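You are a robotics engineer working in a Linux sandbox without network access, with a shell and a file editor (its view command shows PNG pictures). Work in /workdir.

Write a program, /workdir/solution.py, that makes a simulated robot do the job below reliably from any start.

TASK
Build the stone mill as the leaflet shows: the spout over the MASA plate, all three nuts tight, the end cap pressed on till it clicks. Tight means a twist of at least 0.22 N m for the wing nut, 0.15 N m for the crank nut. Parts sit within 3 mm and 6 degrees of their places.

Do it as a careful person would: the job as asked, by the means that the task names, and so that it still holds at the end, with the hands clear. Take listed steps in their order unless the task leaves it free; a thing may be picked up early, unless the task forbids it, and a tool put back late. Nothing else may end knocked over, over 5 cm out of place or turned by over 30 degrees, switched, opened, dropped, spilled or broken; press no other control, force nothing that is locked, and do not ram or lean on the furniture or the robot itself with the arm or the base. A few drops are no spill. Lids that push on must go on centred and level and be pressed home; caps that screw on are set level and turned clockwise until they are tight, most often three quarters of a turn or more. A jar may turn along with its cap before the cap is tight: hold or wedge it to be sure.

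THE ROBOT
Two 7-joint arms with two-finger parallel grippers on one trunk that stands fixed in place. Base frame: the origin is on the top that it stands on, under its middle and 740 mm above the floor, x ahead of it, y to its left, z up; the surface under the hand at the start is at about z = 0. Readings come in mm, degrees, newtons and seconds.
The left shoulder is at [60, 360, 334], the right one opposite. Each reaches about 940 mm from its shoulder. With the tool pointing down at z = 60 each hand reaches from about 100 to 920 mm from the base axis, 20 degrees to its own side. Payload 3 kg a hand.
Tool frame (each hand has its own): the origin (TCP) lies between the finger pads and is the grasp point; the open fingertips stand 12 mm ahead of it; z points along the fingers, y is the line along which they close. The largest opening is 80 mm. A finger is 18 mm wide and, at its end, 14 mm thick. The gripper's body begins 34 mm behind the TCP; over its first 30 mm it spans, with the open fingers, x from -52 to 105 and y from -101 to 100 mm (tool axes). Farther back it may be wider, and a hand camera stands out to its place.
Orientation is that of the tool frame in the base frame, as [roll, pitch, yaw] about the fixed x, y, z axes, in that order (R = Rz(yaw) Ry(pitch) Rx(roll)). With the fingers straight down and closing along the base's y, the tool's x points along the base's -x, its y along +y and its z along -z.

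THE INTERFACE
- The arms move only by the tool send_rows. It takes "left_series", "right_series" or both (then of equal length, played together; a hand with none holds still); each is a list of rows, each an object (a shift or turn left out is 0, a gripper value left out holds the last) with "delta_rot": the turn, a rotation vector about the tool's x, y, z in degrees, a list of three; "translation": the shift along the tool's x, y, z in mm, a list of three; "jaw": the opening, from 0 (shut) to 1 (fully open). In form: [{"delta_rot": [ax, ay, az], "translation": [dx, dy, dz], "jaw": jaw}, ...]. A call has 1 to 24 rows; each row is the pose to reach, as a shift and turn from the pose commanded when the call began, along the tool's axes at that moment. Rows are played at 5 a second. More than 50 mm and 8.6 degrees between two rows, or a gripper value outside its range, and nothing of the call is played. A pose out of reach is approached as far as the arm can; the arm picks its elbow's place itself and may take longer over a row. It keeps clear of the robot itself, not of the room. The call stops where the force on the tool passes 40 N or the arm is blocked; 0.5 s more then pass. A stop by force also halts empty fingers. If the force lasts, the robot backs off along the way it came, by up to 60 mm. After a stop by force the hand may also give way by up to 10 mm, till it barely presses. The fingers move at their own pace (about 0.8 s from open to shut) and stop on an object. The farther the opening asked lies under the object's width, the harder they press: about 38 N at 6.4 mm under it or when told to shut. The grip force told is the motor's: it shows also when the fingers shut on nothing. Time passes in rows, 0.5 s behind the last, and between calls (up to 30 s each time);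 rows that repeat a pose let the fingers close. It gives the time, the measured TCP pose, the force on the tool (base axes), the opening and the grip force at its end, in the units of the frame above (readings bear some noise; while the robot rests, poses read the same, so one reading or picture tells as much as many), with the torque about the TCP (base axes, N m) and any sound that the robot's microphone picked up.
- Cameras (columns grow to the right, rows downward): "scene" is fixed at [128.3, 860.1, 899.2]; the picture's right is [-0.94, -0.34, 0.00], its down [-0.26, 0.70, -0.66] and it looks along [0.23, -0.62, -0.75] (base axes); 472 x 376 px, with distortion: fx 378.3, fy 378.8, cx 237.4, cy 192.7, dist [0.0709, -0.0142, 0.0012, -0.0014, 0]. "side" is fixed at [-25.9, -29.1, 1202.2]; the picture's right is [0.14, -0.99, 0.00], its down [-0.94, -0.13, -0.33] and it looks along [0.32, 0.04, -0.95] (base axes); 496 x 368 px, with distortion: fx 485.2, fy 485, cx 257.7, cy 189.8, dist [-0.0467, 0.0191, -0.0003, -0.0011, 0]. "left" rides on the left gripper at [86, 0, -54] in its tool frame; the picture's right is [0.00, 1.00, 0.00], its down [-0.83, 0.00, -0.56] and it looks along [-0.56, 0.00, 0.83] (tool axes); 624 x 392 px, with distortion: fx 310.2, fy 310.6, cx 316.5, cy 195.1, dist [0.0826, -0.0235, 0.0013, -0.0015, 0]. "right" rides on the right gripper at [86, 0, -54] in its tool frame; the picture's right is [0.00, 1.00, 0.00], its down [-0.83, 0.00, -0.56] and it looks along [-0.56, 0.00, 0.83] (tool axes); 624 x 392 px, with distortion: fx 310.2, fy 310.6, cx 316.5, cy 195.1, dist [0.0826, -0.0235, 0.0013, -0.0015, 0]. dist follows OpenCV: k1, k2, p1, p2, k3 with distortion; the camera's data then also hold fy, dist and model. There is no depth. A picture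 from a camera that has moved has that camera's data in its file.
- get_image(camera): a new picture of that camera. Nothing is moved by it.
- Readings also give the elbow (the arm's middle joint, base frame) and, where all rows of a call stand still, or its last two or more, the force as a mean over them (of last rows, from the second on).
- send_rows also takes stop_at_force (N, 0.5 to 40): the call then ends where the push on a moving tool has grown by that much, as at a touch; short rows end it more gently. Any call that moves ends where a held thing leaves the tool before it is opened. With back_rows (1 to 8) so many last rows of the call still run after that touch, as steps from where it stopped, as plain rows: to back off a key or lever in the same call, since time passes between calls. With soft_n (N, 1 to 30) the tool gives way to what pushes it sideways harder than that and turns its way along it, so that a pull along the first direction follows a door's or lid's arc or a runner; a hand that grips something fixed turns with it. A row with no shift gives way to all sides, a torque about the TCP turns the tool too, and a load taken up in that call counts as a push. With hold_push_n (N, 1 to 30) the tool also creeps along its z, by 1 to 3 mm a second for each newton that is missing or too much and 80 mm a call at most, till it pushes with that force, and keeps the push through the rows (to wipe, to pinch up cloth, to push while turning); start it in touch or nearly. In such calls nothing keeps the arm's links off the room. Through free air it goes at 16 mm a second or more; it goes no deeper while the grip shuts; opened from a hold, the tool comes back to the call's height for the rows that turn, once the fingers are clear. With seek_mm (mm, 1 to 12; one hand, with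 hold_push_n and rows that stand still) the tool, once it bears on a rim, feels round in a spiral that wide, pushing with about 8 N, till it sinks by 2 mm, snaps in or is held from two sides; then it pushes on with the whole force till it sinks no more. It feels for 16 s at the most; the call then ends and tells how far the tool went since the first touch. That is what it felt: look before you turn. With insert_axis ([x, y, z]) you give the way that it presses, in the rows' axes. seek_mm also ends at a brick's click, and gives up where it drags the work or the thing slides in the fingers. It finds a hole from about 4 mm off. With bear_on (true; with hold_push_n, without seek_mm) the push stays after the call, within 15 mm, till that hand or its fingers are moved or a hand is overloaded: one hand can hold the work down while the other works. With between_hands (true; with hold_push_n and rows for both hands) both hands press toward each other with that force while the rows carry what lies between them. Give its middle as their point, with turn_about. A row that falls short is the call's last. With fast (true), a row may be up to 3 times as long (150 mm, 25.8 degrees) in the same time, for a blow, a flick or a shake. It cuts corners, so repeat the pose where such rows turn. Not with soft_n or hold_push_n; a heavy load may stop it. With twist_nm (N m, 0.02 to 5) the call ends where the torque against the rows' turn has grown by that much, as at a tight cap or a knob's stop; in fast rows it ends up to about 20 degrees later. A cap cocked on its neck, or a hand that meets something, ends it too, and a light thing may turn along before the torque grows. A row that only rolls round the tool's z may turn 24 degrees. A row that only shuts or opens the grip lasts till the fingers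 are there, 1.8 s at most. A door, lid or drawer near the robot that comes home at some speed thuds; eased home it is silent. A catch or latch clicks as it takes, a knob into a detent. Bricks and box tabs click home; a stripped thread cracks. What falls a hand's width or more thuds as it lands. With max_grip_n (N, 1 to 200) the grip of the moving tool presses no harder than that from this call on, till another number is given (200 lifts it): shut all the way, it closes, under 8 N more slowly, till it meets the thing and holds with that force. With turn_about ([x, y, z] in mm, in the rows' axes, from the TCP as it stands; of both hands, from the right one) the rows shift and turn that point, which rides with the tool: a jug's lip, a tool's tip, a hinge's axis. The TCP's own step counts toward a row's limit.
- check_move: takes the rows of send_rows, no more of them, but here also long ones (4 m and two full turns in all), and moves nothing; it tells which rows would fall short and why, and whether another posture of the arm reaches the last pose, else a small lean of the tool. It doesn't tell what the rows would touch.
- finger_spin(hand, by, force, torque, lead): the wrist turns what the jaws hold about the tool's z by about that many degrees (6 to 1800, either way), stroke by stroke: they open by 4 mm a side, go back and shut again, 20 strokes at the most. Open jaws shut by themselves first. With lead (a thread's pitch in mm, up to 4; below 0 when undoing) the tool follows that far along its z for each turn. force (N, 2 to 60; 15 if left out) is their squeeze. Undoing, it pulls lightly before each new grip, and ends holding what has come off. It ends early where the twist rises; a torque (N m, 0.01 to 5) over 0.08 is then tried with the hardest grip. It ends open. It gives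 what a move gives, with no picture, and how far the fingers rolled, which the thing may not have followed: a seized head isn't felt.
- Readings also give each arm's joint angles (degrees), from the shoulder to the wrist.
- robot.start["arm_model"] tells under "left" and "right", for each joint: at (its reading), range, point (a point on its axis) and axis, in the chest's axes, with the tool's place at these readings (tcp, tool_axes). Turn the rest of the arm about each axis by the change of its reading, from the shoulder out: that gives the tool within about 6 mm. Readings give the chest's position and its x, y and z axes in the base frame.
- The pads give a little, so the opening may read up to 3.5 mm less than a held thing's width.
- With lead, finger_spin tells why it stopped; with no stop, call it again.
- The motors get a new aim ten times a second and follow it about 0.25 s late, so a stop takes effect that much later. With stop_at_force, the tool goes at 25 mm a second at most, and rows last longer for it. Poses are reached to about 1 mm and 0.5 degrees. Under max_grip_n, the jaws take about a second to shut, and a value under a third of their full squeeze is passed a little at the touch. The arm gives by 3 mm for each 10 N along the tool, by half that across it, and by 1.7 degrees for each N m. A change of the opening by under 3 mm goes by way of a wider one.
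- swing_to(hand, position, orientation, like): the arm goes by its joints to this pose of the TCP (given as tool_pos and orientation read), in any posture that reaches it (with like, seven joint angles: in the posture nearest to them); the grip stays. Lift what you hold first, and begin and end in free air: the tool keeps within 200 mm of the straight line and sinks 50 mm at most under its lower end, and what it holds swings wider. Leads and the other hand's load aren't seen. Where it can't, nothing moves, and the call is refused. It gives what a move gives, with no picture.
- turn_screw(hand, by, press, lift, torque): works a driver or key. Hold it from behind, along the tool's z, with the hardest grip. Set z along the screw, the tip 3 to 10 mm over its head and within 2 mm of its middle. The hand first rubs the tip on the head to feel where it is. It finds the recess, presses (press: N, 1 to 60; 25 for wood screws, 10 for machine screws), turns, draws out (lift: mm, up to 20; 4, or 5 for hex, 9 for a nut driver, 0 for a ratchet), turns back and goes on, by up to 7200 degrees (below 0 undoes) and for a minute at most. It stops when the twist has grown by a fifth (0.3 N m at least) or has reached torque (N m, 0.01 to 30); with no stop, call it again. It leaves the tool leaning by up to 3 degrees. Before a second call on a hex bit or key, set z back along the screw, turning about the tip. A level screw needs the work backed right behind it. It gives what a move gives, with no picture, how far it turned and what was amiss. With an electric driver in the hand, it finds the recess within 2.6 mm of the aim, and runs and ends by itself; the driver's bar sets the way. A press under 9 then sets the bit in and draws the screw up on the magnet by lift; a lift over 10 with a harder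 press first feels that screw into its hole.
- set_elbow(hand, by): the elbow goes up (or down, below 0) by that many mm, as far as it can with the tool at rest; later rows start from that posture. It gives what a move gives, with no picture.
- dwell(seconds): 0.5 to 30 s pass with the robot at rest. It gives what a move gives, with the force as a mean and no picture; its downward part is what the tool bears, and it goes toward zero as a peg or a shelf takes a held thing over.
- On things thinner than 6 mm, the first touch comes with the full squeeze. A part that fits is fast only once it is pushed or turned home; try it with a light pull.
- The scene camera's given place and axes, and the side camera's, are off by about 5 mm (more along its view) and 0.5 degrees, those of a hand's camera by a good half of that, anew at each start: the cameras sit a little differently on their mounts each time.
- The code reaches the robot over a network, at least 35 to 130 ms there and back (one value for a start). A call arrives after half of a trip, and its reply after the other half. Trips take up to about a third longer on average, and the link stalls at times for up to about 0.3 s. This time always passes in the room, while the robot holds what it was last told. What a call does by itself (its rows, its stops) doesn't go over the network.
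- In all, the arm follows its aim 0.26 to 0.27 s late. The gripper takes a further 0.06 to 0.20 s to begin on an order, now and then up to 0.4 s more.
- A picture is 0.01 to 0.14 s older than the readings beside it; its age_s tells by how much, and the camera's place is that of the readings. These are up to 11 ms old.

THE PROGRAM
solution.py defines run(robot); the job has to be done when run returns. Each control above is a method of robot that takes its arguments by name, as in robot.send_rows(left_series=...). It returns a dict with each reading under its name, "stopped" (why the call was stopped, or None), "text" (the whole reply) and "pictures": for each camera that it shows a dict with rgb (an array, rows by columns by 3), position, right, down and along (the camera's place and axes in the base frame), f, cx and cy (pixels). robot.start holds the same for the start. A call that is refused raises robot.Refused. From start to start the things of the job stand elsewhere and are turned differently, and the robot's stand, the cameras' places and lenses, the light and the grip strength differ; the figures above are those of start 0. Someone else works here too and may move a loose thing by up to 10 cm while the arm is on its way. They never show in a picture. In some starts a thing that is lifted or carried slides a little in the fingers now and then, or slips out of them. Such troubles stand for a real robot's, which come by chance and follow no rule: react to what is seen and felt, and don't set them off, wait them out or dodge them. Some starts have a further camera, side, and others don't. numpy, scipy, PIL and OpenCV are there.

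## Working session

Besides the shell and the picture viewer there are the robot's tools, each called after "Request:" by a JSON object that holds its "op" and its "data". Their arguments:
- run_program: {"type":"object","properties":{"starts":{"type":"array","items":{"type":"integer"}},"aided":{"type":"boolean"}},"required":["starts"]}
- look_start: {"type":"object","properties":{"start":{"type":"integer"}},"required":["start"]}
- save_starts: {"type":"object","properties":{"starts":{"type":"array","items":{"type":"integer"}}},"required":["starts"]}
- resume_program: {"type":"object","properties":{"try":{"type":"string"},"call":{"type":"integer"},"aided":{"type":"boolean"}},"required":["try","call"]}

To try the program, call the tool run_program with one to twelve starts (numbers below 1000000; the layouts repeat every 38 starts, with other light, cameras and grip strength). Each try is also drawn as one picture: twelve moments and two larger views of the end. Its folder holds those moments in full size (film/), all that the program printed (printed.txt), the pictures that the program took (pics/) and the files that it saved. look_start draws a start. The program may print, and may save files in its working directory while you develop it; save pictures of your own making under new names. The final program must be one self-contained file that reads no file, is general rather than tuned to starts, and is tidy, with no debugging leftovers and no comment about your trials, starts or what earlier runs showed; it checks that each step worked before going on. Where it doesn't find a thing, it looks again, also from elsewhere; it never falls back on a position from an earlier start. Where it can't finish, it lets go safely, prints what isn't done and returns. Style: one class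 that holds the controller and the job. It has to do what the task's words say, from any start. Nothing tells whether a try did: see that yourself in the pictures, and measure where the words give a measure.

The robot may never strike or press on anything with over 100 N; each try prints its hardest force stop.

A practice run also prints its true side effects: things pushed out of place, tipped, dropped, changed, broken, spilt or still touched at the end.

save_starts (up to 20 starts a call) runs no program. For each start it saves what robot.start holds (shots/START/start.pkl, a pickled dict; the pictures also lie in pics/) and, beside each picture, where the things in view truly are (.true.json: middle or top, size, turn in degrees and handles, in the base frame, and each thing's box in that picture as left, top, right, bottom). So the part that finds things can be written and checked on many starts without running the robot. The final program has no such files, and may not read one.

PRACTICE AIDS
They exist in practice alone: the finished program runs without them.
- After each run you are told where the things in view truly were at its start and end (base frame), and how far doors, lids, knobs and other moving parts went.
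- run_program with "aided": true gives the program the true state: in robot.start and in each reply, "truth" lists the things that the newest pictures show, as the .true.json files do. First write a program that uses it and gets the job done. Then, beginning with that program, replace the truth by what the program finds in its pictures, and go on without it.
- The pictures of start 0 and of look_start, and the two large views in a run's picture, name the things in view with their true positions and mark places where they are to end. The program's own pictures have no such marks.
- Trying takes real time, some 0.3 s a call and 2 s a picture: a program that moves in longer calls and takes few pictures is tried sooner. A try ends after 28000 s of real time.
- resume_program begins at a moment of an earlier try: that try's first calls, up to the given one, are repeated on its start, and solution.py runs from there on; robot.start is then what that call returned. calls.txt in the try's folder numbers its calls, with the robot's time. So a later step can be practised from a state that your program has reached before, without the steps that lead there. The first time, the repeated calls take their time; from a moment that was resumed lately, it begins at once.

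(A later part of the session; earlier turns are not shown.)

```bash
cd /workdir; cat src/o_plan.py src/p_steps.py
```

```text
    # ------------------------------------------------------------ choosing a hand and a grasp

    def grasp_gaps(self, part, poses, tools, openings, rise):
        """The room that the hand has on its way up from each tool pose, with the part left at each pose."""
        seated = [other for other in self.parts.values() if other.seated and other is not part]
        near = [(other.shape, other.pose) for other in seated]
        loose = self.bodies([other.name for other in seated + [part]]) + self.stand
        itself, back = [(part.shape, np.eye(4))], inv(poses)
        gap = np.full(len(tools), 40.0)
        for height in np.linspace(0, rise, int(rise / 20) + 2):
            rows = np.flatnonzero(gap > 0)
            if not len(rows):
                break
            placed = raised(tools[rows], height)
            local, fingers = back[rows] @ placed, placed_fingers(placed, openings[rows])
            snug = np.min([body_distance(near, fingers, 10), fingers[..., 2],
                           body_distance(itself, placed_fingers(local, openings[rows]), 10)], 0) - FINGER_BALLS[:, 3]
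            gap[rows] = np.min([gap[rows], 100 * snug.min(1), self.gaps(fingers, FINGER_BALLS[:, 3], loose, -50),
                                self.gaps(placed_balls(placed, HAND_BALLS), HAND_BALLS[:, 3], near + loose + self.guards),
                                (body_distance(itself, placed_balls(local, HAND_BALLS), 60) - HAND_BALLS[:, 3]).min(1) + 3], 0)
        return gap

    def stations(self, part, poses, grasps, rise):
        """How hard it is for each hand to come down on the part at each pose with each grasp, and its joints above."""
        poses, size = np.array(poses), (2, len(poses), len(grasps))
        tools = (poses[:, None] @ np.array([grasp.pose for grasp in grasps])).reshape(-1, 4, 4)
        _, first, same = np.unique(np.round(tools.reshape(-1, 16) * 100 + 0.123), True, True, axis=0)
        openings = np.array([grasp.opening for grasp in grasps])[first % len(grasps)]
        gap = self.grasp_gaps(part, poses[first // len(grasps)], tools[first], openings, rise)
        roomy = np.flatnonzero(gap > 2)
        joints, costs = np.zeros((2, len(first), 7)), np.full((2, len(first)), np.inf)
        chains = np.stack([raised(tools[first[roomy]], height) for height in np.linspace(rise, 0, int(rise / 70) + 2)], 1)
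        for k, hand in enumerate(self.HANDS if len(roomy) else ()):
            joints[k, roomy], costs[k, roomy] = self.postures(hand, chains)
        costs += (np.clip(14 - gap, 0, 20) / 7) ** 2
        for hand, tool in part.shunned:
            apart = inv(tool) @ tools[first]
            costs[self.HANDS.index(hand)] += 3 * np.exp(-norm(apart[:, :3, 3], axis=1) / 60 - 3 * (3 - apart[:, :3, :3].trace(0, 1, 2)))
        return Record(poses=poses, grasps=grasps, costs=costs[:, same].reshape(size), joints=joints[:, same].reshape(*size, 7))

    @staticmethod
    def varied(part, grasp, change):
        """The grasp slid, turned, set off sideways and leaned by shares of its leeway; it draws the part along as it shuts."""
        tool = part.pose @ grasp.pose
        slide, spin, offset, lean = change * (*part.kind.leeway, 25)
        moved = tool @ turn(y=lean)
        middle = tool[:3, 3] + slide * (1 + norm(moved[:2, 2])) * unit(np.cross(tool[:3, 1], (0, 0, 1)))
        moved = shift(*middle) @ turn(z=spin) @ shift(*-tool[:3, 3]) @ moved @ shift(y=offset)
        moved = raised(moved, lowest_tip(tool) - lowest_tip(moved))
        opening = min(max(grasp.opening - 4, grasp.width + 6) + 2 * abs(offset), 80)
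        return Record(pose=inv(part.pose) @ moved, width=grasp.width, opening=opening, offset=offset, exact=False,
                      cost=1 + tilt_of(moved @ DOWN) / 30 + abs(offset) / 15 + abs(change[0]))

    def holds(self, part):
        """The handiest ways to take the part from where it lies; if the usual grasps are hard, roomier ones are bred from them."""
        rise = self.pick_rise(part)
        usual = self.handiest(self.stations(part, [part.pose], part.kind.grasps, rise), 12)
        if self.least_cost(usual) < 5.5:
            return usual
        upper = [grasp for grasp in part.kind.grasps if (part.pose @ grasp.pose)[2, 2] < -0.3]
        parents, changes, grasps = self.random.integers(len(upper), size=1200), self.random.uniform(-1, 1, (1200, 4)), []
        changes[::2, 2] = 0
        for spread in (0.4, 0.3, 0.2, 0.12, 0.06, 0):
            brood = [self.varied(part, upper[k], change) for k, change in zip(parents, changes)]
            gap = self.grasp_gaps(part, np.array([part.pose] * len(brood)), np.array([part.pose @ grasp.pose for grasp in brood]),
                                  np.array([grasp.opening for grasp in brood]), rise)
            roomiest = np.argsort(-np.minimum(gap, 10), kind="stable")[:100]
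            grasps += [brood[k] for k in roomiest]
            parents = np.repeat(parents[roomiest], 12)
            changes = np.clip(np.repeat(changes[roomiest], 12, 0) + self.random.normal(0, spread, (1200, 4)), -1, 1)
        return self.handiest(self.stations(part, [part.pose], usual.grasps + grasps, rise), 12)

    def plan_rake(self, part):
        """The best way to draw the bridge sideways over the table, with the fingertips behind it, to where it can be grasped."""
        moves, rise, balls = [], self.pick_rise(part), part.kind.balls
        for side, length in product(SIDES, (45, 70)):
            rakes = [turned(grasp, side) for grasp in RAKES]
            there = part.pose @ shift(y=length if side else -length)
            starts, ends = (self.stations(part, [pose], rakes, rise) for pose in (part.pose, there))
            room = self.gaps(placed_balls(there[None], balls), balls[:, 3], self.bodies([part.name]) + self.stand, -500)[0]
            after = min(self.least_cost(self.stations(part, [there], part.kind.grasps, rise)), 20)
            moves.append(self.best_transfer(starts, ends, self.transfer_costs(starts, ends) + after + max(10 - room, 0), False))
        return min(moves, key=lambda move: move.cost)

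    @staticmethod
    def least_cost(stations):
        return (stations.costs + [grasp.cost for grasp in stations.grasps]).min(initial=np.inf)

    @staticmethod
    def handiest(stations, count):
        """The same stations with only the grasps that suit them best."""
        costs = stations.costs.min((0, 1)) + [grasp.cost for grasp in stations.grasps]
        keep = [k for k in np.argsort(costs)[:count] if np.isfinite(costs[k])]
        return Record(poses=stations.poses, grasps=[stations.grasps[k] for k in keep],
                      costs=stations.costs[:, :, keep], joints=stations.joints[:, :, keep])

    @staticmethod
    def transfer_costs(starts, ends):
        """The cost of each transfer, by hand, pose at the start, pose at the end and grasp."""
        swivel = np.abs(starts.joints[:, :, None] - ends.joints[:, None])[..., [2, 4]].sum(-1) / 150
        return starts.costs[:, :, None] + ends.costs[:, None] + swivel + [grasp.cost for grasp in starts.grasps]

    def best_transfer(self, starts, ends, costs, final):
        h, _, i, k = np.unravel_index(costs.argmin(), costs.shape)
        return Record(hand=self.HANDS[h], grasp=starts.grasps[k], pose=ends.poses[i], cost=costs.min(), final=final,
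                      pick_joints=starts.joints[h, 0, k], place_joints=ends.joints[h, i, k])

    def pick_rise(self, part):
        if part.on_mill:
            return max(self.step_for(part).way[-1, 2] + 16 - part.pose[2, 3], 30)
        return max(60.0, apply(part.pose, part.kind.balls[:, :3])[:, 2].max() + 15)

    def seat_stations(self, part, step):
        ends = self.handiest(self.stations(part, step.poses, [g for g in part.kind.grasps if g.exact], step.rise), 300)
        if part.sort == "spindle":
            ends.costs += np.array([wrap(yaw_of(pose) - HANDY_CRANK_YAW, 90) / 20 for pose in step.poses])[:, None] ** 2
        if part.sort == "crank":
            costs = np.array([max(self.plan_pair(pose @ turn(z=drift)).cost for drift in (-8, 3)) for pose in step.poses])
            ends.costs += 2 * (np.minimum(costs, 25) - min(costs.min(), 25))[:, None]
        return ends

    def plan_direct(self, part, ends):
        starts = self.stations(part, [part.pose], ends.grasps, self.pick_rise(part))
        return self.best_transfer(starts, ends, self.transfer_costs(starts, ends), True)

    def plan_carry(self, hand, poses, rise):
        """The best transfer of the held part, just as it sits in the fingers, to one of the poses."""
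        load, side = self.load[hand], self.HANDS.index(hand)
        grasp = Record(**{**vars(load.grasp), "pose": inv(load.pose)})
        spots = self.stations(load.part, poses, [grasp], rise)
        joints = spots.joints[side, :, 0]
        costs = spots.costs[side, :, 0] + np.abs(joints - self.joints(hand))[:, [2, 4]].sum(1) / 150
        return Record(hand=hand, grasp=grasp, pose=poses[costs.argmin()], place_joints=joints[costs.argmin()], cost=costs.min())

    def free_poses(self, part):
        """Poses on the open table in which the part can be put down, in groups by place, the handiest first."""
        spots = table_grid((160, 600), (self.base[1, 3] - 500, self.base[1, 3] + 440), 25).reshape(-1, 3)
        yaws = range(0, part.kind.outline_period or part.kind.period or 1, 15 if part.kind.period == 90 else 30)
        poses = np.array([[shift(*spot) @ turn(z=yaw) @ part.kind.rest for yaw in yaws] for spot in spots])
        balls = part.kind.balls[::max(1, len(part.kind.balls) // 40)]
        bodies = self.bodies([part.name]) + self.stand + [(KEEP_FREE, self.base)]
        room = self.gaps(placed_balls(poses.reshape(-1, 4, 4), balls), balls[:, 3] + 20, bodies, -500).reshape(len(spots), -1)
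        costs = np.hypot(spots[:, 0] - 400, (spots[:, 1] - part.pose[1, 3] / 2) / 2) / 150 - room.max(1) / 15
        chosen = []
        for k in np.argsort(costs):
            if room[k].max() > 0 and all(norm(spots[k] - spots[other]) > 90 for other in chosen):
                chosen.append(k)
        return [poses[k, room[k] > 0] for k in chosen[:10]]

    def plan_relay(self, part, ends):
        """The best transfer to a spot on the table from which the seat can be reached; its cost is that of both ways."""
        starts, ends, best = self.holds(part), self.handiest(ends, 16), Record(cost=np.inf)
        for tried, poses in enumerate(self.free_poses(part) if starts.grasps else ()):
            onward = self.transfer_costs(self.stations(part, poses, ends.grasps, self.pick_rise(part)), ends).min((0, 2, 3))
            for k in np.argsort(onward)[:3]:
                if onward[k] < best.cost:
                    spots = self.stations(part, like_poses(poses[k], part.kind), starts.grasps, 40)
                    relay = self.best_transfer(starts, spots, self.transfer_costs(starts, spots) + onward[k], False)
                    best = min(best, relay, key=lambda transfer: transfer.cost)
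            if best.cost < starts.costs.min() + ends.costs.min() + 4 + tried:
                break
        return best

    def plan_pair(self, crank):
        """The best postures for one hand to turn the crank nut while the other forks the pin of a crank at this pose."""
        nut = shift(*self.base[:2, 3], NUT_HOME["crank nut"]) @ turn(z=yaw_of(crank))
        grasps = [pinch((0, 0, over(5, 0)), side, 0, 26) for side in SIDES]
        rolls = np.array([[raised(nut @ grasp.pose, 50)] + [nut @ grasp.pose @ turn(z=share * NUT_STROKE) for share in (0, 0.8, 0, -0.8)]
                          for grasp in grasps])
        lunges = np.array([[crank @ fork.pose @ shift(z=-back) for back in (70, 0)] for fork in FORKS])
        room = np.minimum(*(self.hand_gaps(lunges[:, k], FORKS[0].opening) for k in (0, 1)))
        best = Record(cost=np.inf)
        for hand, helper in (self.HANDS, self.HANDS[::-1]):
            above, turn_costs = self.postures(hand, rolls)
            behind, fork_costs = self.postures(helper, lunges)
            fork_costs = fork_costs + [fork.cost for fork in FORKS] + np.where(room > 4, 0, np.inf)
            for i, k in product(np.flatnonzero(turn_costs < np.inf), np.flatnonzero(fork_costs < np.inf)):
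                turning = solve_joints(self.arms[hand], rolls[i], np.tile(above[i], (5, 1)), 8)[0]
                forking = solve_joints(self.arms[helper], lunges[k], np.tile(behind[k], (2, 1)), 8)[0]
                gap = min(self.partner_gap(hand, turning, joints) for joints in forking)
                cost = turn_costs[i] + fork_costs[k] + (max(25 - gap, 0) / 10) ** 2
                if gap > 8 and cost < best.cost:
                    best = Record(hand=hand, helper=helper, grasp=grasps[i], pose=nut, pick_joints=above[i], fork=FORKS[k],
                                  fork_joints=behind[k], cost=cost)
        return best

    def partner_gap(self, hand, joints, other_joints):
        """The least gap between the arm at any of these joints and the other arm; their links are given more room."""
        sets = []
        for arm, some in ((self.arms[hand], joints), (self.arms[self.other(hand)], other_joints[None])):
            sets += [np.concatenate([link_balls(arm, some), placed_balls(tool_poses(arm, some), HAND_BALLS)], 1),
                     np.r_[arm.balls[:, 3] + 20, HAND_BALLS[:, 3]]]
        return ball_gaps(*sets).min()

    def righting_stations(self, part):
        """Where and how a part that has tipped over can be let go so that it stands up."""
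        spots = [apply(poses[0], part.shape.middle)[:2] for poses in self.free_poses(part)[:5]]
        poses = [shift(*spot) @ turn(z=yaw) @ pose for spot, yaw, pose in product(spots, range(0, 360, 30), part.kind.righted)]
        grasps = [grasp for grasp in part.kind.grasps if (part.kind.rest @ grasp.pose)[2, 2] < -0.55]
        return self.handiest(self.stations(part, poses, grasps, 40), 300)

    def plan_transfer(self, part, ends):
        """The best way to take the part to one of the stations, or else to a spot from which there is one."""
        if not ends.grasps:
            raise Trouble(f"no hand can take the {part.name} to its place")
        best = self.plan_direct(part, ends)
        if best.cost > ends.costs.min() + 6 + 6 * part.relays:
            relay = self.plan_relay(part, ends)
            best = relay if relay.cost + 3 < best.cost else best
        if np.isinf(best.cost):
            raise Trouble(f"no hand can take hold of the {part.name}")
        return best

    # ------------------------------------------------------------ where each part belongs

    def on_spindle(self, height):
        """The pose on the spindle's axis at this height; the spindle leans until the bush is in."""
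        spindle = self.parts["spindle"]
        return (spindle.pose if spindle.seated else raised(self.base, SPINDLE_FOOT)) @ shift(z=height - SPINDLE_FOOT)

    def step_for(self, part):
        """The poses in which the part is let go, and the way down to them from where it first meets its mate.

        The way is a list of points that rise; short tells how far the part slides on by itself.
        """
        name, mill, top = part.sort, self.base, SPINDLE_FOOT + SPINDLE.high[2]
        runner, crank = self.parts["runner stone"], self.parts["crank"]
        short = part.kind.short
        if name == "wing nut":
            taken = [other.pose[:3, 3] for other in self.parts.values() if other.sort == name and other.seated]
            posts = [mill @ shift(0, y, 160) for y in (POST_Y, -POST_Y)]
            seat = next(post for post in posts if all(norm(post[:3, 3] - place) > 50 for place in taken))
            way = [seat @ shift(z=5.5)]
        elif name in ON_PIN:
            pin = crank.pose @ shift(-CRANK_ARM)
            seat, way = pin @ shift(z=GRIP_FOOT if name == "grip" else 66), [pin @ shift(z=CRANK.high[2])]
        elif name in ("trough", "bed stone", "spindle"):
            height, entry = {"trough": (18, 34), "bed stone": (21.5, 42), "spindle": (SPINDLE_FOOT, 52)}[name]
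            seat, way = raised(mill, height), [raised(mill, entry)]
        elif name == "hopper":
            seat = shift(*runner.pose[:2, 3], 79.5)
            way = [raised(seat, top - 79.5)]
        elif name == "bridge":
            seat, way = raised(mill, 140) @ turn(z=90), [raised(mill, 168), self.on_spindle(184), self.on_spindle(top)]
        elif name == "bush":
            seat, way = raised(mill, 140), [raised(mill, 154), self.on_spindle(160), self.on_spindle(top)]
        else:
            height = {"runner stone": 51.5, "feed worm": 66, "crank": CRANK_FOOT, "crank nut": top - 5}[name]
            seat, way = self.on_spindle(height + short), [self.on_spindle(top)]
        period = {"spindle": 5, "crank": 90, "wing nut": 15}.get(name, part.kind.period or 15)
        way = np.array([pose[:3, 3] for pose in [seat] + way])
        return Record(poses=[seat @ turn(z=angle) for angle in range(0, 360, period)], way=way, short=short,
                      free={"hopper": 95, "spindle": 16, "bed stone": 7}.get(name, 0),
                      rise=(170 if name == "trough" else way[-1, 2] + 16) - seat[2, 3])
```

```bash
cd /workdir; sed -n 1,280p src/q_work.py
```

```text
    # ------------------------------------------------------------ taking and putting

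    def note(self, *what):
        pass

    def held_body(self, view):
        load = self.load[view.hand]
        return [(load.part.shape, view.tool @ load.pose)] if load else []

    def localise(self, view):
        """Corrects the view's and the tool's pose by where the base shows in the view."""
        screens = [body for body in self.bodies() if body[0] is not BASE] + self.held_body(view)
        base, support = fit_pose([view], BASE, self.base, (1.2, 1.2, 1, 0.12, 0.12, 0.12), screens, shift(*view.tool[:3, 3]), 1)
        self.note("drift", untwist(inv(self.base) @ base), support)
        if support > 0.25:
            view.camera, view.tool = self.base @ inv(base) @ view.camera, self.base @ inv(base) @ view.tool
            self.bias[view.hand] = view.tool @ inv(view.reading)
        return view

    def fit_held(self, view, pose, spread, searches):
        """The held part's pose in the tool's frame that suits the view best, and its support."""
        shape = self.load[view.hand].part.shape
        fitted, support = fit_pose([view], shape, view.tool @ pose, spread, self.bodies(), view.tool, searches)
        return inv(view.tool) @ fitted, support

    def check_hold(self, view):
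        """Follows the held part where it has slid or swung in the fingers."""
        load = self.load[view.hand]
        pivot = load.part.kind.pivot
        seen, support = self.fit_held(view, load.seen, SNUG, 1)
        for angles, gain in (((0,), 1.15), ((-9, 9, -18, 18, -27, 27, -36, 36), 1.4)):
            if support < (1.0 if len(angles) == 1 else 0.62) * load.support:
                fits = [self.fit_held(view, turn(y=angle) @ load.seen, (3, 0.5, 3, pivot / 3, max(pivot, abs(angle) / 4), pivot / 2.5), 2)
                        for angle in angles]
                best = max(fits, key=lambda fit: fit[1])
                if best[1] > gain * support + 0.02:
                    seen, support = best
        self.note("slid", untwist(seen @ inv(load.seen)), support, load.support)
        load.pose, load.seen = seen @ inv(load.seen) @ load.pose, seen
        if support < 0.3 * load.support:
            raise Trouble(f"the {load.part.name} does not sit in the fingers as it did")
        return view

    def confirm(self, part, views, spread, least=0.1):
        """Fits the part's pose to the views; the last of them has to bear it out."""
        before, part.trail = part.pose, [apply(part.pose, part.shape.middle)]
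        self.refit(part, views, spread)
        score = self.score(part, views[-1:])
        self.note("confirm", untwist(inv(before) @ part.pose), score)
        if score < least and part.seated:
            part.pose = before
        elif score < least:
            part.pose = None
            raise Trouble(f"the {part.name} is not where it was")

    def come_down(self, part, move):
        """Brings the open fingers to the part, and looks at it twice on the way."""
        hand, grasp = move.hand, move.grasp
        part.tried = [(hand, part.pose @ grasp.pose), (hand, move.pose @ grasp.pose)]
        self.set_jaws(hand, grasp.opening)
        self.travel(hand, move.pick_joints)
        rise, views = self.pick_rise(part), [self.look(hand)]
        self.confirm(part, views, ON_TABLE)
        goal = part.pose @ grasp.pose
        self.glide(hand, (raised(goal, rise), 5), (raised(goal, 7), 5), stop_at_force=6)
        self.confirm(part, views + [self.look(hand)], NEAR_TABLE, 0.06)
        self.glide(hand, (part.pose @ grasp.pose, 2), stop_at_force=5)

    def take_hold(self, part, move):
        hand, grasp = move.hand, move.grasp
        self.come_down(part, move)
        self.set_jaws(hand, 0)
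        if abs(self.opening(hand) - grasp.width) > 2.5 + grasp.width / 15:
            self.set_jaws(hand, grasp.opening)
            raise Trouble(f"the fingers missed the {part.name}")
        part.pose = shift(*grasp.offset * self.tool(hand)[:3, 1]) @ part.pose

    def rake(self, part):
        move = self.plan_rake(part)
        if np.isinf(move.cost):
            raise Trouble(f"no hand can get behind the {part.name}")
        way = move.pose @ inv(part.pose)
        self.come_down(part, move)
        self.glide(move.hand, (way @ self.commanded(move.hand), 4), stop_at_force=12)
        part.pose = shift(*-4 * unit(way[:3, 3])) @ way @ part.pose
        self.glide(move.hand, (shift(*-3 * unit(way[:3, 3])) @ self.tool(move.hand), 3))
        self.release(move.hand, move.grasp.opening, self.pick_rise(part))
        self.confirm(part, [self.look(move.hand)], ON_TABLE)

    def pick(self, part, move):
        hand, rise = move.hand, self.pick_rise(part)
        self.take_hold(part, move)
        view, others = self.look(hand), self.bodies([part.name])
        level, level_support = fit_pose([view], part.shape, part.pose, ON_TABLE, others)
        tilted, tilted_support = fit_pose([view], part.shape, part.pose, (2, 2, 2, 3, 3, 3), others, view.tool)
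        part.pose = tilted if part.kind.pivot > 1 and tilted_support > 1.3 * level_support else level
        load = Record(part=part, pose=inv(view.tool) @ part.pose, grasp=move.grasp, opening=self.opening(hand))
        self.load[hand], part.on_mill = load, False
        load.seen, load.support = self.fit_held(view, load.pose, SNUG, 0)
        self.note("grasp", untwist(load.pose @ move.grasp.pose), load.support, self.opening(hand))
        self.glide(hand, (raised(self.commanded(hand), rise), 12))
        load.weight = -self.state[hand + "_force"][2]

    def holding(self, hand, pose):
        """The tool pose that puts the held part at this pose."""
        return pose @ inv(self.load[hand].pose)

    def carried(self, hand):
        return self.tool(hand) @ self.load[hand].pose

    def carry(self, move, poses, rise):
        """Takes the held part to above its place, or to another of the poses if it has slid; returns the place and a view."""
        hand, load = move.hand, self.load[move.hand]
        for _ in range(4):
            self.travel(hand, move.place_joints)
            view = self.check_hold(self.look(hand))
            if norm(untwist(load.pose @ move.grasp.pose)) < 6:
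                return move.pose, view
            move = self.plan_carry(hand, poses, rise)
            if np.isinf(move.cost):
                break
        raise Trouble(f"the {load.part.name} has slid too far in the fingers")

    def release(self, hand, opening, rise):
        self.load[hand] = None
        if all(self.set_jaws(hand, opening) for _ in range(3)):
            raise Trouble(f"the {hand} hand could not let go")
        self.glide(hand, (raised(self.tool(hand), 15), 5), (raised(self.tool(hand), rise), 15))

    def put_down(self, part, move):
        hand = move.hand
        pose = self.carry(move, like_poses(move.pose, part.kind), 40)[0]
        self.glide(hand, *[(self.holding(hand, raised(pose, height)), pace) for height, pace in ((7, 5), (-4, 1))], stop_at_force=3)
        part.pose = pose
        part.relays += 1
        self.release(hand, move.grasp.opening, self.pick_rise(part))
        if part.strayed and KINDS[part.sort].tipped:
            part.pose, part.trail = None, [apply(pose, part.shape.middle)]
        else:
            self.confirm(part, [self.look(hand)], ON_TABLE)

    # ------------------------------------------------------------ seating a part

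    def fit_crank(self, views, yaw, spread, held=()):
        """The crank's pose near this yaw that suits the views best, and its support."""
        shape = CRANK_WITH_GRIP if self.parts["grip"].seated else CRANK
        pose = shift(*self.base[:2, 3], CRANK_FOOT) @ turn(z=yaw)
        return fit_pose(views, shape, pose, spread, self.bodies(("crank",) + ON_PIN) + list(held))

    def sight_mate(self, view):
        """Fits the lean and the turn of the spindle, or of the crank once that is on."""
        spindle, crank, held = self.parts["spindle"], self.parts["crank"], self.held_body(view)
        if crank.seated:
            droop = 0.2 if self.parts["crank nut"].done else 2.5
            pose, support = self.fit_crank([view], yaw_of(crank.pose), (0.5, 0.5, 0.3, droop, droop, 3), held)
            self.note("mate", untwist(inv(self.base) @ pose), support)
            if support > 0.15:
                self.place_crank(pose)
        elif spindle.seated:
            lean = 0.05 if self.parts["bush"].seated else 0.5
            upright = shift(*self.base[:2, 3], SPINDLE_FOOT) @ turn(z=yaw_of(spindle.pose))
            spindle.pose = fit_pose([view], SPINDLE, upright, (0.3, 0.3, 0.1, lean, lean, 6), self.bodies(["spindle"]) + held)[0]
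            self.note("mate", untwist(inv(self.base) @ spindle.pose))

    def place_crank(self, pose):
        moved = pose @ inv(self.parts["crank"].pose)
        for part in (self.parts[name] for name in ("crank", "grip", "end cap")):
            if part.seated:
                part.pose = moved @ part.pose

    def find_crank(self):
        """Looks from above how far the crank has turned, and from lower down as well if that leaves a doubt."""
        hub, before, views = raised(self.base, CRANK_FOOT), yaw_of(self.parts["crank"].pose), []
        droop = 0.3 if self.parts["crank nut"].done else 2
        for height, elevations in ((250, (86, 74, 62)), (210, (58, 46)), (300, (70, 82))):
            with self.avoiding(solid(lathe([(0, 95), (90, 95)])), hub):
                views += [self.localise(view) for view in self.look_from_above(self.HANDS, hub[:3, 3], height, elevations)]
            fits = [self.fit_crank(views, before + angle, (0.3, 0.3, 0.5, droop, droop, 4)) for angle in range(-176, 180, 8)]
            pose, support = max(fits, key=lambda fit: fit[1] * (1.3 if abs(wrap(yaw_of(fit[0]) - before)) < 15 else 1))
            self.note("crank", untwist(inv(self.base) @ pose), before, yaw_of(pose), support, np.array([fit[1] for fit in fits]))
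            if support > 0.3:
                break
        if support < 0.15:
            raise Trouble("the crank is not to be seen on the spindle")
        self.place_crank(pose)

    def feel_in(self, hand, seat, way):
        """Lets the held part sink along its way. Where it comes to stand on a rim, it is rubbed round or set on anew.

        Rubbing would drag the crank along, so on its pin the part is always lifted and aimed again.
        """
        load = self.load[hand]
        sort, near, on_pin = load.part.kind, min(5, (way[-1, 2] - seat[2, 3]) / 2.2), load.part.sort in ON_PIN
        loose = self.parts["spindle"].seated and not self.parts["bush"].seated and sort is not KINDS["bridge"]

        def tool_at(height, offset):
            x, y = (np.interp(height, way[:, 2], way[:, k]) + offset[k] for k in (0, 1))
            return self.holding(hand, shift(x, y, height) @ turn(z=offset[2]) @ shift(*-seat[:3, 3]) @ seat)

        middle, stalls, height = np.zeros(3), 0, self.carried(hand)[2, 3]
        for _ in range(60):
            rows = int(np.clip((height - seat[2, 3]) / (0.4 * sort.push) + (1 if sort.short else 3), 3, 12 if sort.push < 4 else 20))
            offsets = np.zeros((rows, 3))
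            if stalls and (on_pin or (stalls % 3 != 0 if loose else stalls % 4 == 0)):
                offsets = np.tile(self.random.normal(size=3) * (1, 1, sort.slack) * min(0.4 + 0.12 * stalls, 2), (7, 1))
                self.glide(hand, (raised(self.commanded(hand), 3.5), 4), (tool_at(height + 3, middle + offsets[0]), 4))
            elif stalls:
                offsets = spiral(min(0.8 + 0.7 * stalls, 3.5), sort.slack * min(stalls / 2, 2), self.random.uniform(0, 7))
            poses = [tool_at(height, middle + offset) for offset in offsets]
            if norm(untwist(inv(self.commanded(hand)) @ poses[0])[3:]) > 7:
                self.glide(hand, (poses[0], 4))
            self.bear_down(hand, poses, sort.push)
            force = np.array(self.state[hand + "_force"]) + (0, 0, load.weight)
            sunk, height = height - self.carried(hand)[2, 3], self.carried(hand)[2, 3]
            self.note("felt", stalls, height - seat[2, 3], middle + offsets[-1], force)
            stalled = sunk < 0.25 * sort.push * len(offsets) and (sunk < 1.8 or force[2] > sort.push / 2)
            if height < seat[2, 3] - 4:
                raise Trouble(f"the {load.part.name} went past its seat")
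            if height - seat[2, 3] < (near if stalled else 2.5 if sort.short else -np.inf):
                return
            if sunk > 1.8:
                middle, stalls = middle + offsets[-1], 0
            stalls += stalled
            if norm(force[:2]) > 2.5:
                middle[:2] += force[:2] / 6 + 0.4 * unit(force[:2])
            if stalled and on_pin:
                self.glide(hand, (tool_at(way[-1, 2] + 14, middle), 5))
                self.sight_mate(self.localise(self.check_hold(self.look(hand))))
                way, middle = self.step_for(load.part).way, np.zeros(3)
                height = way[-1, 2]
            elif stalled and stalls % 3 == 0:
                self.check_hold(self.localise(self.look(hand)))
                height = self.carried(hand)[2, 3]
            if stalls > 14:
                break
        raise Trouble(f"the {load.part.name} would not go down")

    def seat(self, part, move):
        """Takes the held part to its seat; returns the pose that it is to have there."""
        hand, step = move.hand, self.step_for(part)
        seat, view = self.carry(move, [move.pose] if part.sort == "crank" else step.poses, step.rise)
        for height, options in ((10, {}), (3, dict(stop_at_force=8))):
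            self.sight_mate(self.localise(view or self.check_hold(self.look(hand))))
            step, view = self.step_for(part), None
            seat = min(step.poses, key=lambda pose: norm(untwist(inv(seat) @ pose)))
            self.glide(hand, (self.holding(hand, shift(*step.way[-1] + (0, 0, height) - seat[:3, 3]) @ seat), 10), **options)
        if step.free:
            self.glide(hand, (raised(self.commanded(hand), -step.free), 5), stop_at_force=5)
        self.feel_in(hand, seat, step.way)
        self.note("seated at", untwist(inv(self.base) @ self.carried(hand)))
        return seat @ shift(z=-step.short)

    def check_seat(self, part, hand):
        """Looks whether the part lies where it belongs, in doubt from the side as well."""
        view = self.localise(self.look(hand))
        if part.sort in ON_PIN:
            self.sight_mate(view)
        seat, part.trail = part.pose, [apply(part.pose, part.shape.middle)]
        part.pose, support = fit_pose([view], part.shape, seat, (1.2, 1.2, 1.2, 1, 1, 3), self.bodies([part.name]))
        miss = untwist(inv(seat) @ part.pose)
        self.note("lies at", untwist(inv(self.base) @ part.pose), miss, support)
        if support < 0.4 or norm(miss[:3]) > 3 or norm(miss[3:5]) > 4:
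            self.look_at_seat(part, [seat], 1.5, 0.15)
        if not part.seated:
            raise Trouble(f"the {part.name} is not in its seat")

    # ------------------------------------------------------------ nuts and the cap

    def free_turn(self, hand, part):
        """How far the tool can roll back and ahead; over the crank nut its body has to stay clear of the pin."""
        arm, span, off = self.arms[hand], 180, 0
        if part.sort == "crank nut":
            span, off = NUT_STROKE, wrap(yaw_of(self.tool(hand)) - yaw_of(self.parts["crank"].pose), 180)
        low, high = np.sort((arm.limits[:, 6] - self.joints(hand)[6]) * np.sign(arm.axes[6] @ arm.tool[:3, 2]))
        return max(min(-low - 10, span - off), 0), min(high - 10, span + off)

    def roll(self, hand, part, angle, pace, torque):
        """Turns the gripped nut clockwise while bearing down on it; tells if its twist reached the torque."""
        count, before = int(np.ceil(angle / pace)), self.tool(hand)
```

```bash
cd /workdir; sed -n 280,530p src/q_work.py
```

```text
        count, before = int(np.ceil(angle / pace)), self.tool(hand)
        poses = [self.commanded(hand) @ turn(z=angle * k / count) for k in range(1, count + 1)]
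        stopped = self.bear_down(hand, poses, 3, twist_nm=torque)
        rolled = wrap(yaw_of(before) - yaw_of(self.tool(hand)) - 150) + 150
        sunk = min(NUT_LEAD[part.sort] * rolled / 360, part.pose[2, 3] - NUT_HOME[part.sort])
        part.pose = shift(*np.array(self.state[hand + "_force"][:2]) / 20, -sunk) @ part.pose @ turn(z=-rolled)
        self.note("stroke", angle, rolled, torque, part.pose[:3, 3] - self.base[:3, 3], self.state[hand + "_moment"], self.state[hand + "_force"], self.opening(hand), stopped and stopped[:50])
        return "torque" in (stopped or "") or self.state[hand + "_moment"][2] > torque - 0.04

    def regrip(self, hand, part, grasp, back):
        """Lets go of the nut, rolls back and grips it again."""
        over_nut = shift(*part.pose[:3, 3] + grasp.pose[:3, 3]) @ turn(z=yaw_of(self.commanded(hand) @ DOWN)) @ DOWN
        centred, count = inv(self.commanded(hand)) @ over_nut, int(np.ceil(back / 23.5))
        steps = [np.eye(4), centred] + [centred @ turn(z=-back * k / count) for k in range(1, count + 1)]
        self.play(hand, steps + steps[-1:], [part_span(part.shape) + 12] * len(steps) + [0])
        if abs(self.opening(hand) - grasp.width) > 4:
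            raise Trouble(f"the fingers lost their grip on the {part.name}")

    def screw_down(self, part, move, strokes):
        """Runs the gripped nut down in quick strokes until it is snug, then turns it slowly; tells if it got tight.

        A weak grip slides round on a tight nut, so less twist is asked each time, though always more than the task does.
        """
        hand, snug, slides = move.hand, False, 0
        for _ in range(strokes):
            ahead = self.free_turn(hand, part)[1]
            if ahead > 45 and snug:
                if self.roll(hand, part, min(ahead, 66), 3, NUT_TWIST[part.sort] * max(1 - slides / 12, 0.72)):
                    return True
                snug, slides = False, slides + 1
            elif ahead > 25 and not snug:
                snug = self.roll(hand, part, ahead, 22.5, 0.15)
                slides = slides if snug else 0
            back = self.free_turn(hand, part)[0]
            self.regrip(hand, part, move.grasp, back - back % 180 if part.kind.period else back)
        return False

    def tighten(self, part, move):
        tight = self.screw_down(part, move, 40)
        self.release(move.hand, part_span(part.shape) + 12, 40)
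        if not tight:
            raise Trouble(f"the {part.name} would not get tight")

    def tighten_wing_nut(self, part):
        """Takes hold of a wing nut that is already on its thread, and tightens it."""
        spots = self.stations(part, [part.pose], [grasp for grasp in part.kind.grasps if grasp.exact], self.pick_rise(part))
        move = self.best_transfer(spots, spots, self.transfer_costs(spots, spots), True)
        if np.isinf(move.cost):
            raise Trouble(f"no hand can get at the {part.name} to tighten it")
        self.take_hold(part, move)
        self.tighten(part, move)
        self.check_nut(part, move.hand)

    def tighten_crank_nut(self, part):
        """One hand tightens the nut while the other forks the crank's pin, so that the spindle can't turn along."""
        crank = self.parts["crank"].pose
        move = self.plan_pair(crank)
        self.note("pair", vars(move))
        if np.isinf(move.cost):
            raise Trouble("no hand can hold the crank while the other turns its nut")
        helper, fork = move.helper, move.fork
        part.pose = raised(move.pose, part.pose[2, 3] - move.pose[2, 3])
        self.take_hold(part, move)
        self.set_jaws(helper, fork.opening)
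        self.travel(helper, move.fork_joints)
        try:
            self.glide(helper, (crank @ fork.pose @ shift(z=-70), 10), (crank @ fork.pose, 5), stop_at_force=5)
            self.set_jaws(helper, 0)
            if abs(self.opening(helper) - fork.width) > 3:
                raise Trouble("the fingers missed the crank's pin")
            self.set_jaws(helper, fork.width + 4)
            self.tighten(part, move)
        finally:
            self.set_jaws(helper, fork.opening)
            self.glide(helper, (crank @ fork.pose @ shift(z=-70), 10))
        self.check_nut(part, move.hand)

    def check_nut(self, part, hand):
        """Looks whether the nut has gone all the way down."""
        view, home = self.localise(self.look(hand)), NUT_HOME[part.sort]
        fits = [fit_pose([view], part.shape, raised(part.pose, home + height - part.pose[2, 3]), (1, 1, 1.5, 0.1, 0.1, 15),
                         self.bodies([part.name])) for height in (0, 3.5, 7)]
        reckoned = part.pose[2, 3]
        part.pose = max(fits, key=lambda fit: fit[1] * (1.5 if abs(fit[0][2, 3] - reckoned) < 2 else 1))[0]
        self.note("nut lies at", untwist(inv(self.base) @ part.pose), [fit[1] for fit in fits])
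        if part.pose[2, 3] > home + 3:
            raise Trouble(f"the {part.name} has stuck on its thread")

    def clicked(self):
        return any("snap" in sound or "click" in sound for sound in self.sounds)

    def press_home(self, hand):
        for force in (12, 22, 32):
            if not self.clicked():
                self.glide(hand, (raised(self.tool(hand), -4 - force / 3), 1), stop_at_force=force)
        self.note("sounds", self.sounds)
        if not self.clicked():
            raise Trouble("the end cap did not click")

    # ------------------------------------------------------------ the job

    def fit_part(self, part):
        """Takes the part one stage further; tells if it is fitted."""
        if part.kind.righted:
            move = self.plan_transfer(part, self.righting_stations(part))
            self.note("righting", part.name, move.hand, move.final, move.cost, untwist(part.pose @ move.grasp.pose @ DOWN), untwist(move.pose @ move.grasp.pose @ DOWN))
            self.pick(part, move)
            self.put_down(part, move)
            return False
        if part.seated and part.sort not in NUT_HOME:
            return True
        if self.parts["crank"].seated and (part.sort != "crank nut" or part.seated):
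            self.find_crank()
        if part.seated:
            (self.tighten_wing_nut if part.sort == "wing nut" else self.tighten_crank_nut)(part)
            return True
        if part.sort == "bridge" and not part.on_mill and self.hold_cost(part) > 12:
            self.rake(part)
            return False
        step = self.step_for(part)
        move = self.plan_transfer(part, self.seat_stations(part, step))
        hand = move.hand
        self.note("plan", part.name, move.hand, move.final, move.cost, untwist(move.grasp.pose @ DOWN))
        self.pick(part, move)
        if not move.final:
            self.put_down(part, move)
            return False
        self.sounds = []
        part.pose = self.seat(part, move)
        if part.sort == "end cap":
            self.press_home(hand)
            part.pose = raised(part.pose, -1)
        if part.sort == "crank":
            part.pose = part.pose @ turn(y=-DROOP)
        if part.sort in NUT_HOME:
            part.pose, part.seated, self.load[hand] = self.carried(hand), True, None
        if part.sort == "wing nut":
            self.tighten(part, move)
            self.check_nut(part, hand)
            return True
        if part.sort == "crank nut":
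            self.screw_down(part, move, 4)
            self.release(hand, move.grasp.opening, 40)
            return False
        part.seated = True
        self.release(hand, move.grasp.opening, step.rise)
        self.check_seat(part, hand)
        return True

    def withdraw(self, hand):
        """Lifts the hand straight up as far as the arm allows, clear of the mill if it is over it."""
        tool, load = self.tool(hand), self.load[hand]
        middle = self.carried(hand) if load else tool
        height = 255 if norm(middle[:2, 3] - self.base[:2, 3]) < 150 else 110
        if not load and (self.gripping(hand) or self.opening(hand) < 12):
            self.set_jaws(hand, self.opening(hand) + 30)
        if middle[2, 3] < height:
            with suppress(Trouble):
                self.glide(hand, (raised(tool, height - middle[2, 3]), 5), stop_at_force=20)

    def set_aside(self, hand):
        part = self.load[hand].part
        for poses in self.free_poses(part):
            move = self.plan_carry(hand, np.concatenate([like_poses(pose, part.kind) for pose in poses]), 40)
            if move.cost < 10:
                return self.put_down(part, move)
        raise Trouble(f"there is no place to put the {part.name} down")

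    def free_hand(self, hand):
        self.withdraw(hand)
        if self.load[hand]:
            self.set_aside(hand)

    def persist(self, part, work):
        """Repeats a piece of work until it tells that it is done, and picks up the thread after any trouble."""
        troubles = []
        for _ in range(16):
            try:
                for hand in self.HANDS if self.shaken else ():
                    self.free_hand(hand)
                self.shaken = False
                if part.pose is None:
                    self.search(part)
                if work(part):
                    return
            except self.troubles as error:
                self.note("TROUBLE", error)
                troubles, self.shaken = troubles + [str(error)], True
                part.shunned, part.tried = part.shunned + part.tried, []
                if troubles.count(str(error)) > (1 if "nowhere" in str(error) else 3):
                    break
        raise Trouble(troubles[-1] if troubles else f"the {part.name} could not be brought to its seat")

    def hold_cost(self, part):
        return self.least_cost(self.holds(part))

    def make_room(self):
        """Moves aside those parts which the growing mill would put out of reach."""
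        places, later = [part.pose for part in self.parts.values()], []
        for part in self.parts.values():
            step = self.step_for(part)
            near = part.pose is not None and norm((apply(part.pose, part.shape.middle) - self.base[:3, 3])[:2]) < 300
            ends = self.seat_stations(part, step) if near and part.sort != "trough" else None
            if ends and ends.grasps:
                cost = self.plan_direct(part, ends).cost - ends.costs.min() if part.sort == "spindle" else self.hold_cost(part)
                later.append((part, ends, cost))
            part.pose, part.seated = raised(step.poses[0], -step.short), True
        for part, place in zip(self.parts.values(), places):
            part.pose, part.seated = place, False
        for part, ends, cost in later:
            self.note("room", part.name, cost, self.hold_cost(part))
            if cost > max(self.hold_cost(part) + 2, 5):
                with suppress(Trouble):
                    self.persist(part, lambda _: self.move_aside(part, ends))

    def move_aside(self, part, ends):
        move = self.plan_relay(part, ends)
        if np.isfinite(move.cost):
            self.pick(part, move)
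            self.put_down(part, move)
        return True

    def build(self):
        """Fits the parts in the leaflet's order; it stops at a part that can't be brought to its seat."""
        self.survey()
        self.make_room()
        for part in self.parts.values():
            try:
                self.persist(part, self.fit_part)
                part.done = True
            except Trouble as trouble:
                if not part.seated:
                    raise
                print(f"Going on, although {trouble}.")

    def run(self):
        try:
            self.build()
        except self.troubles as trouble:
            print(f"Giving up: {trouble}.")
        finally:
            for step, hand in product((self.free_hand, self.park), self.HANDS):
                with suppress(*self.troubles):
                    step(hand)
        undone = [name for name, part in self.parts.items() if not part.done]
        print("Not done: " + ", ".join(undone) if undone else "The mill is built.")


def run(robot):
    MillBuilder(robot).run()
```

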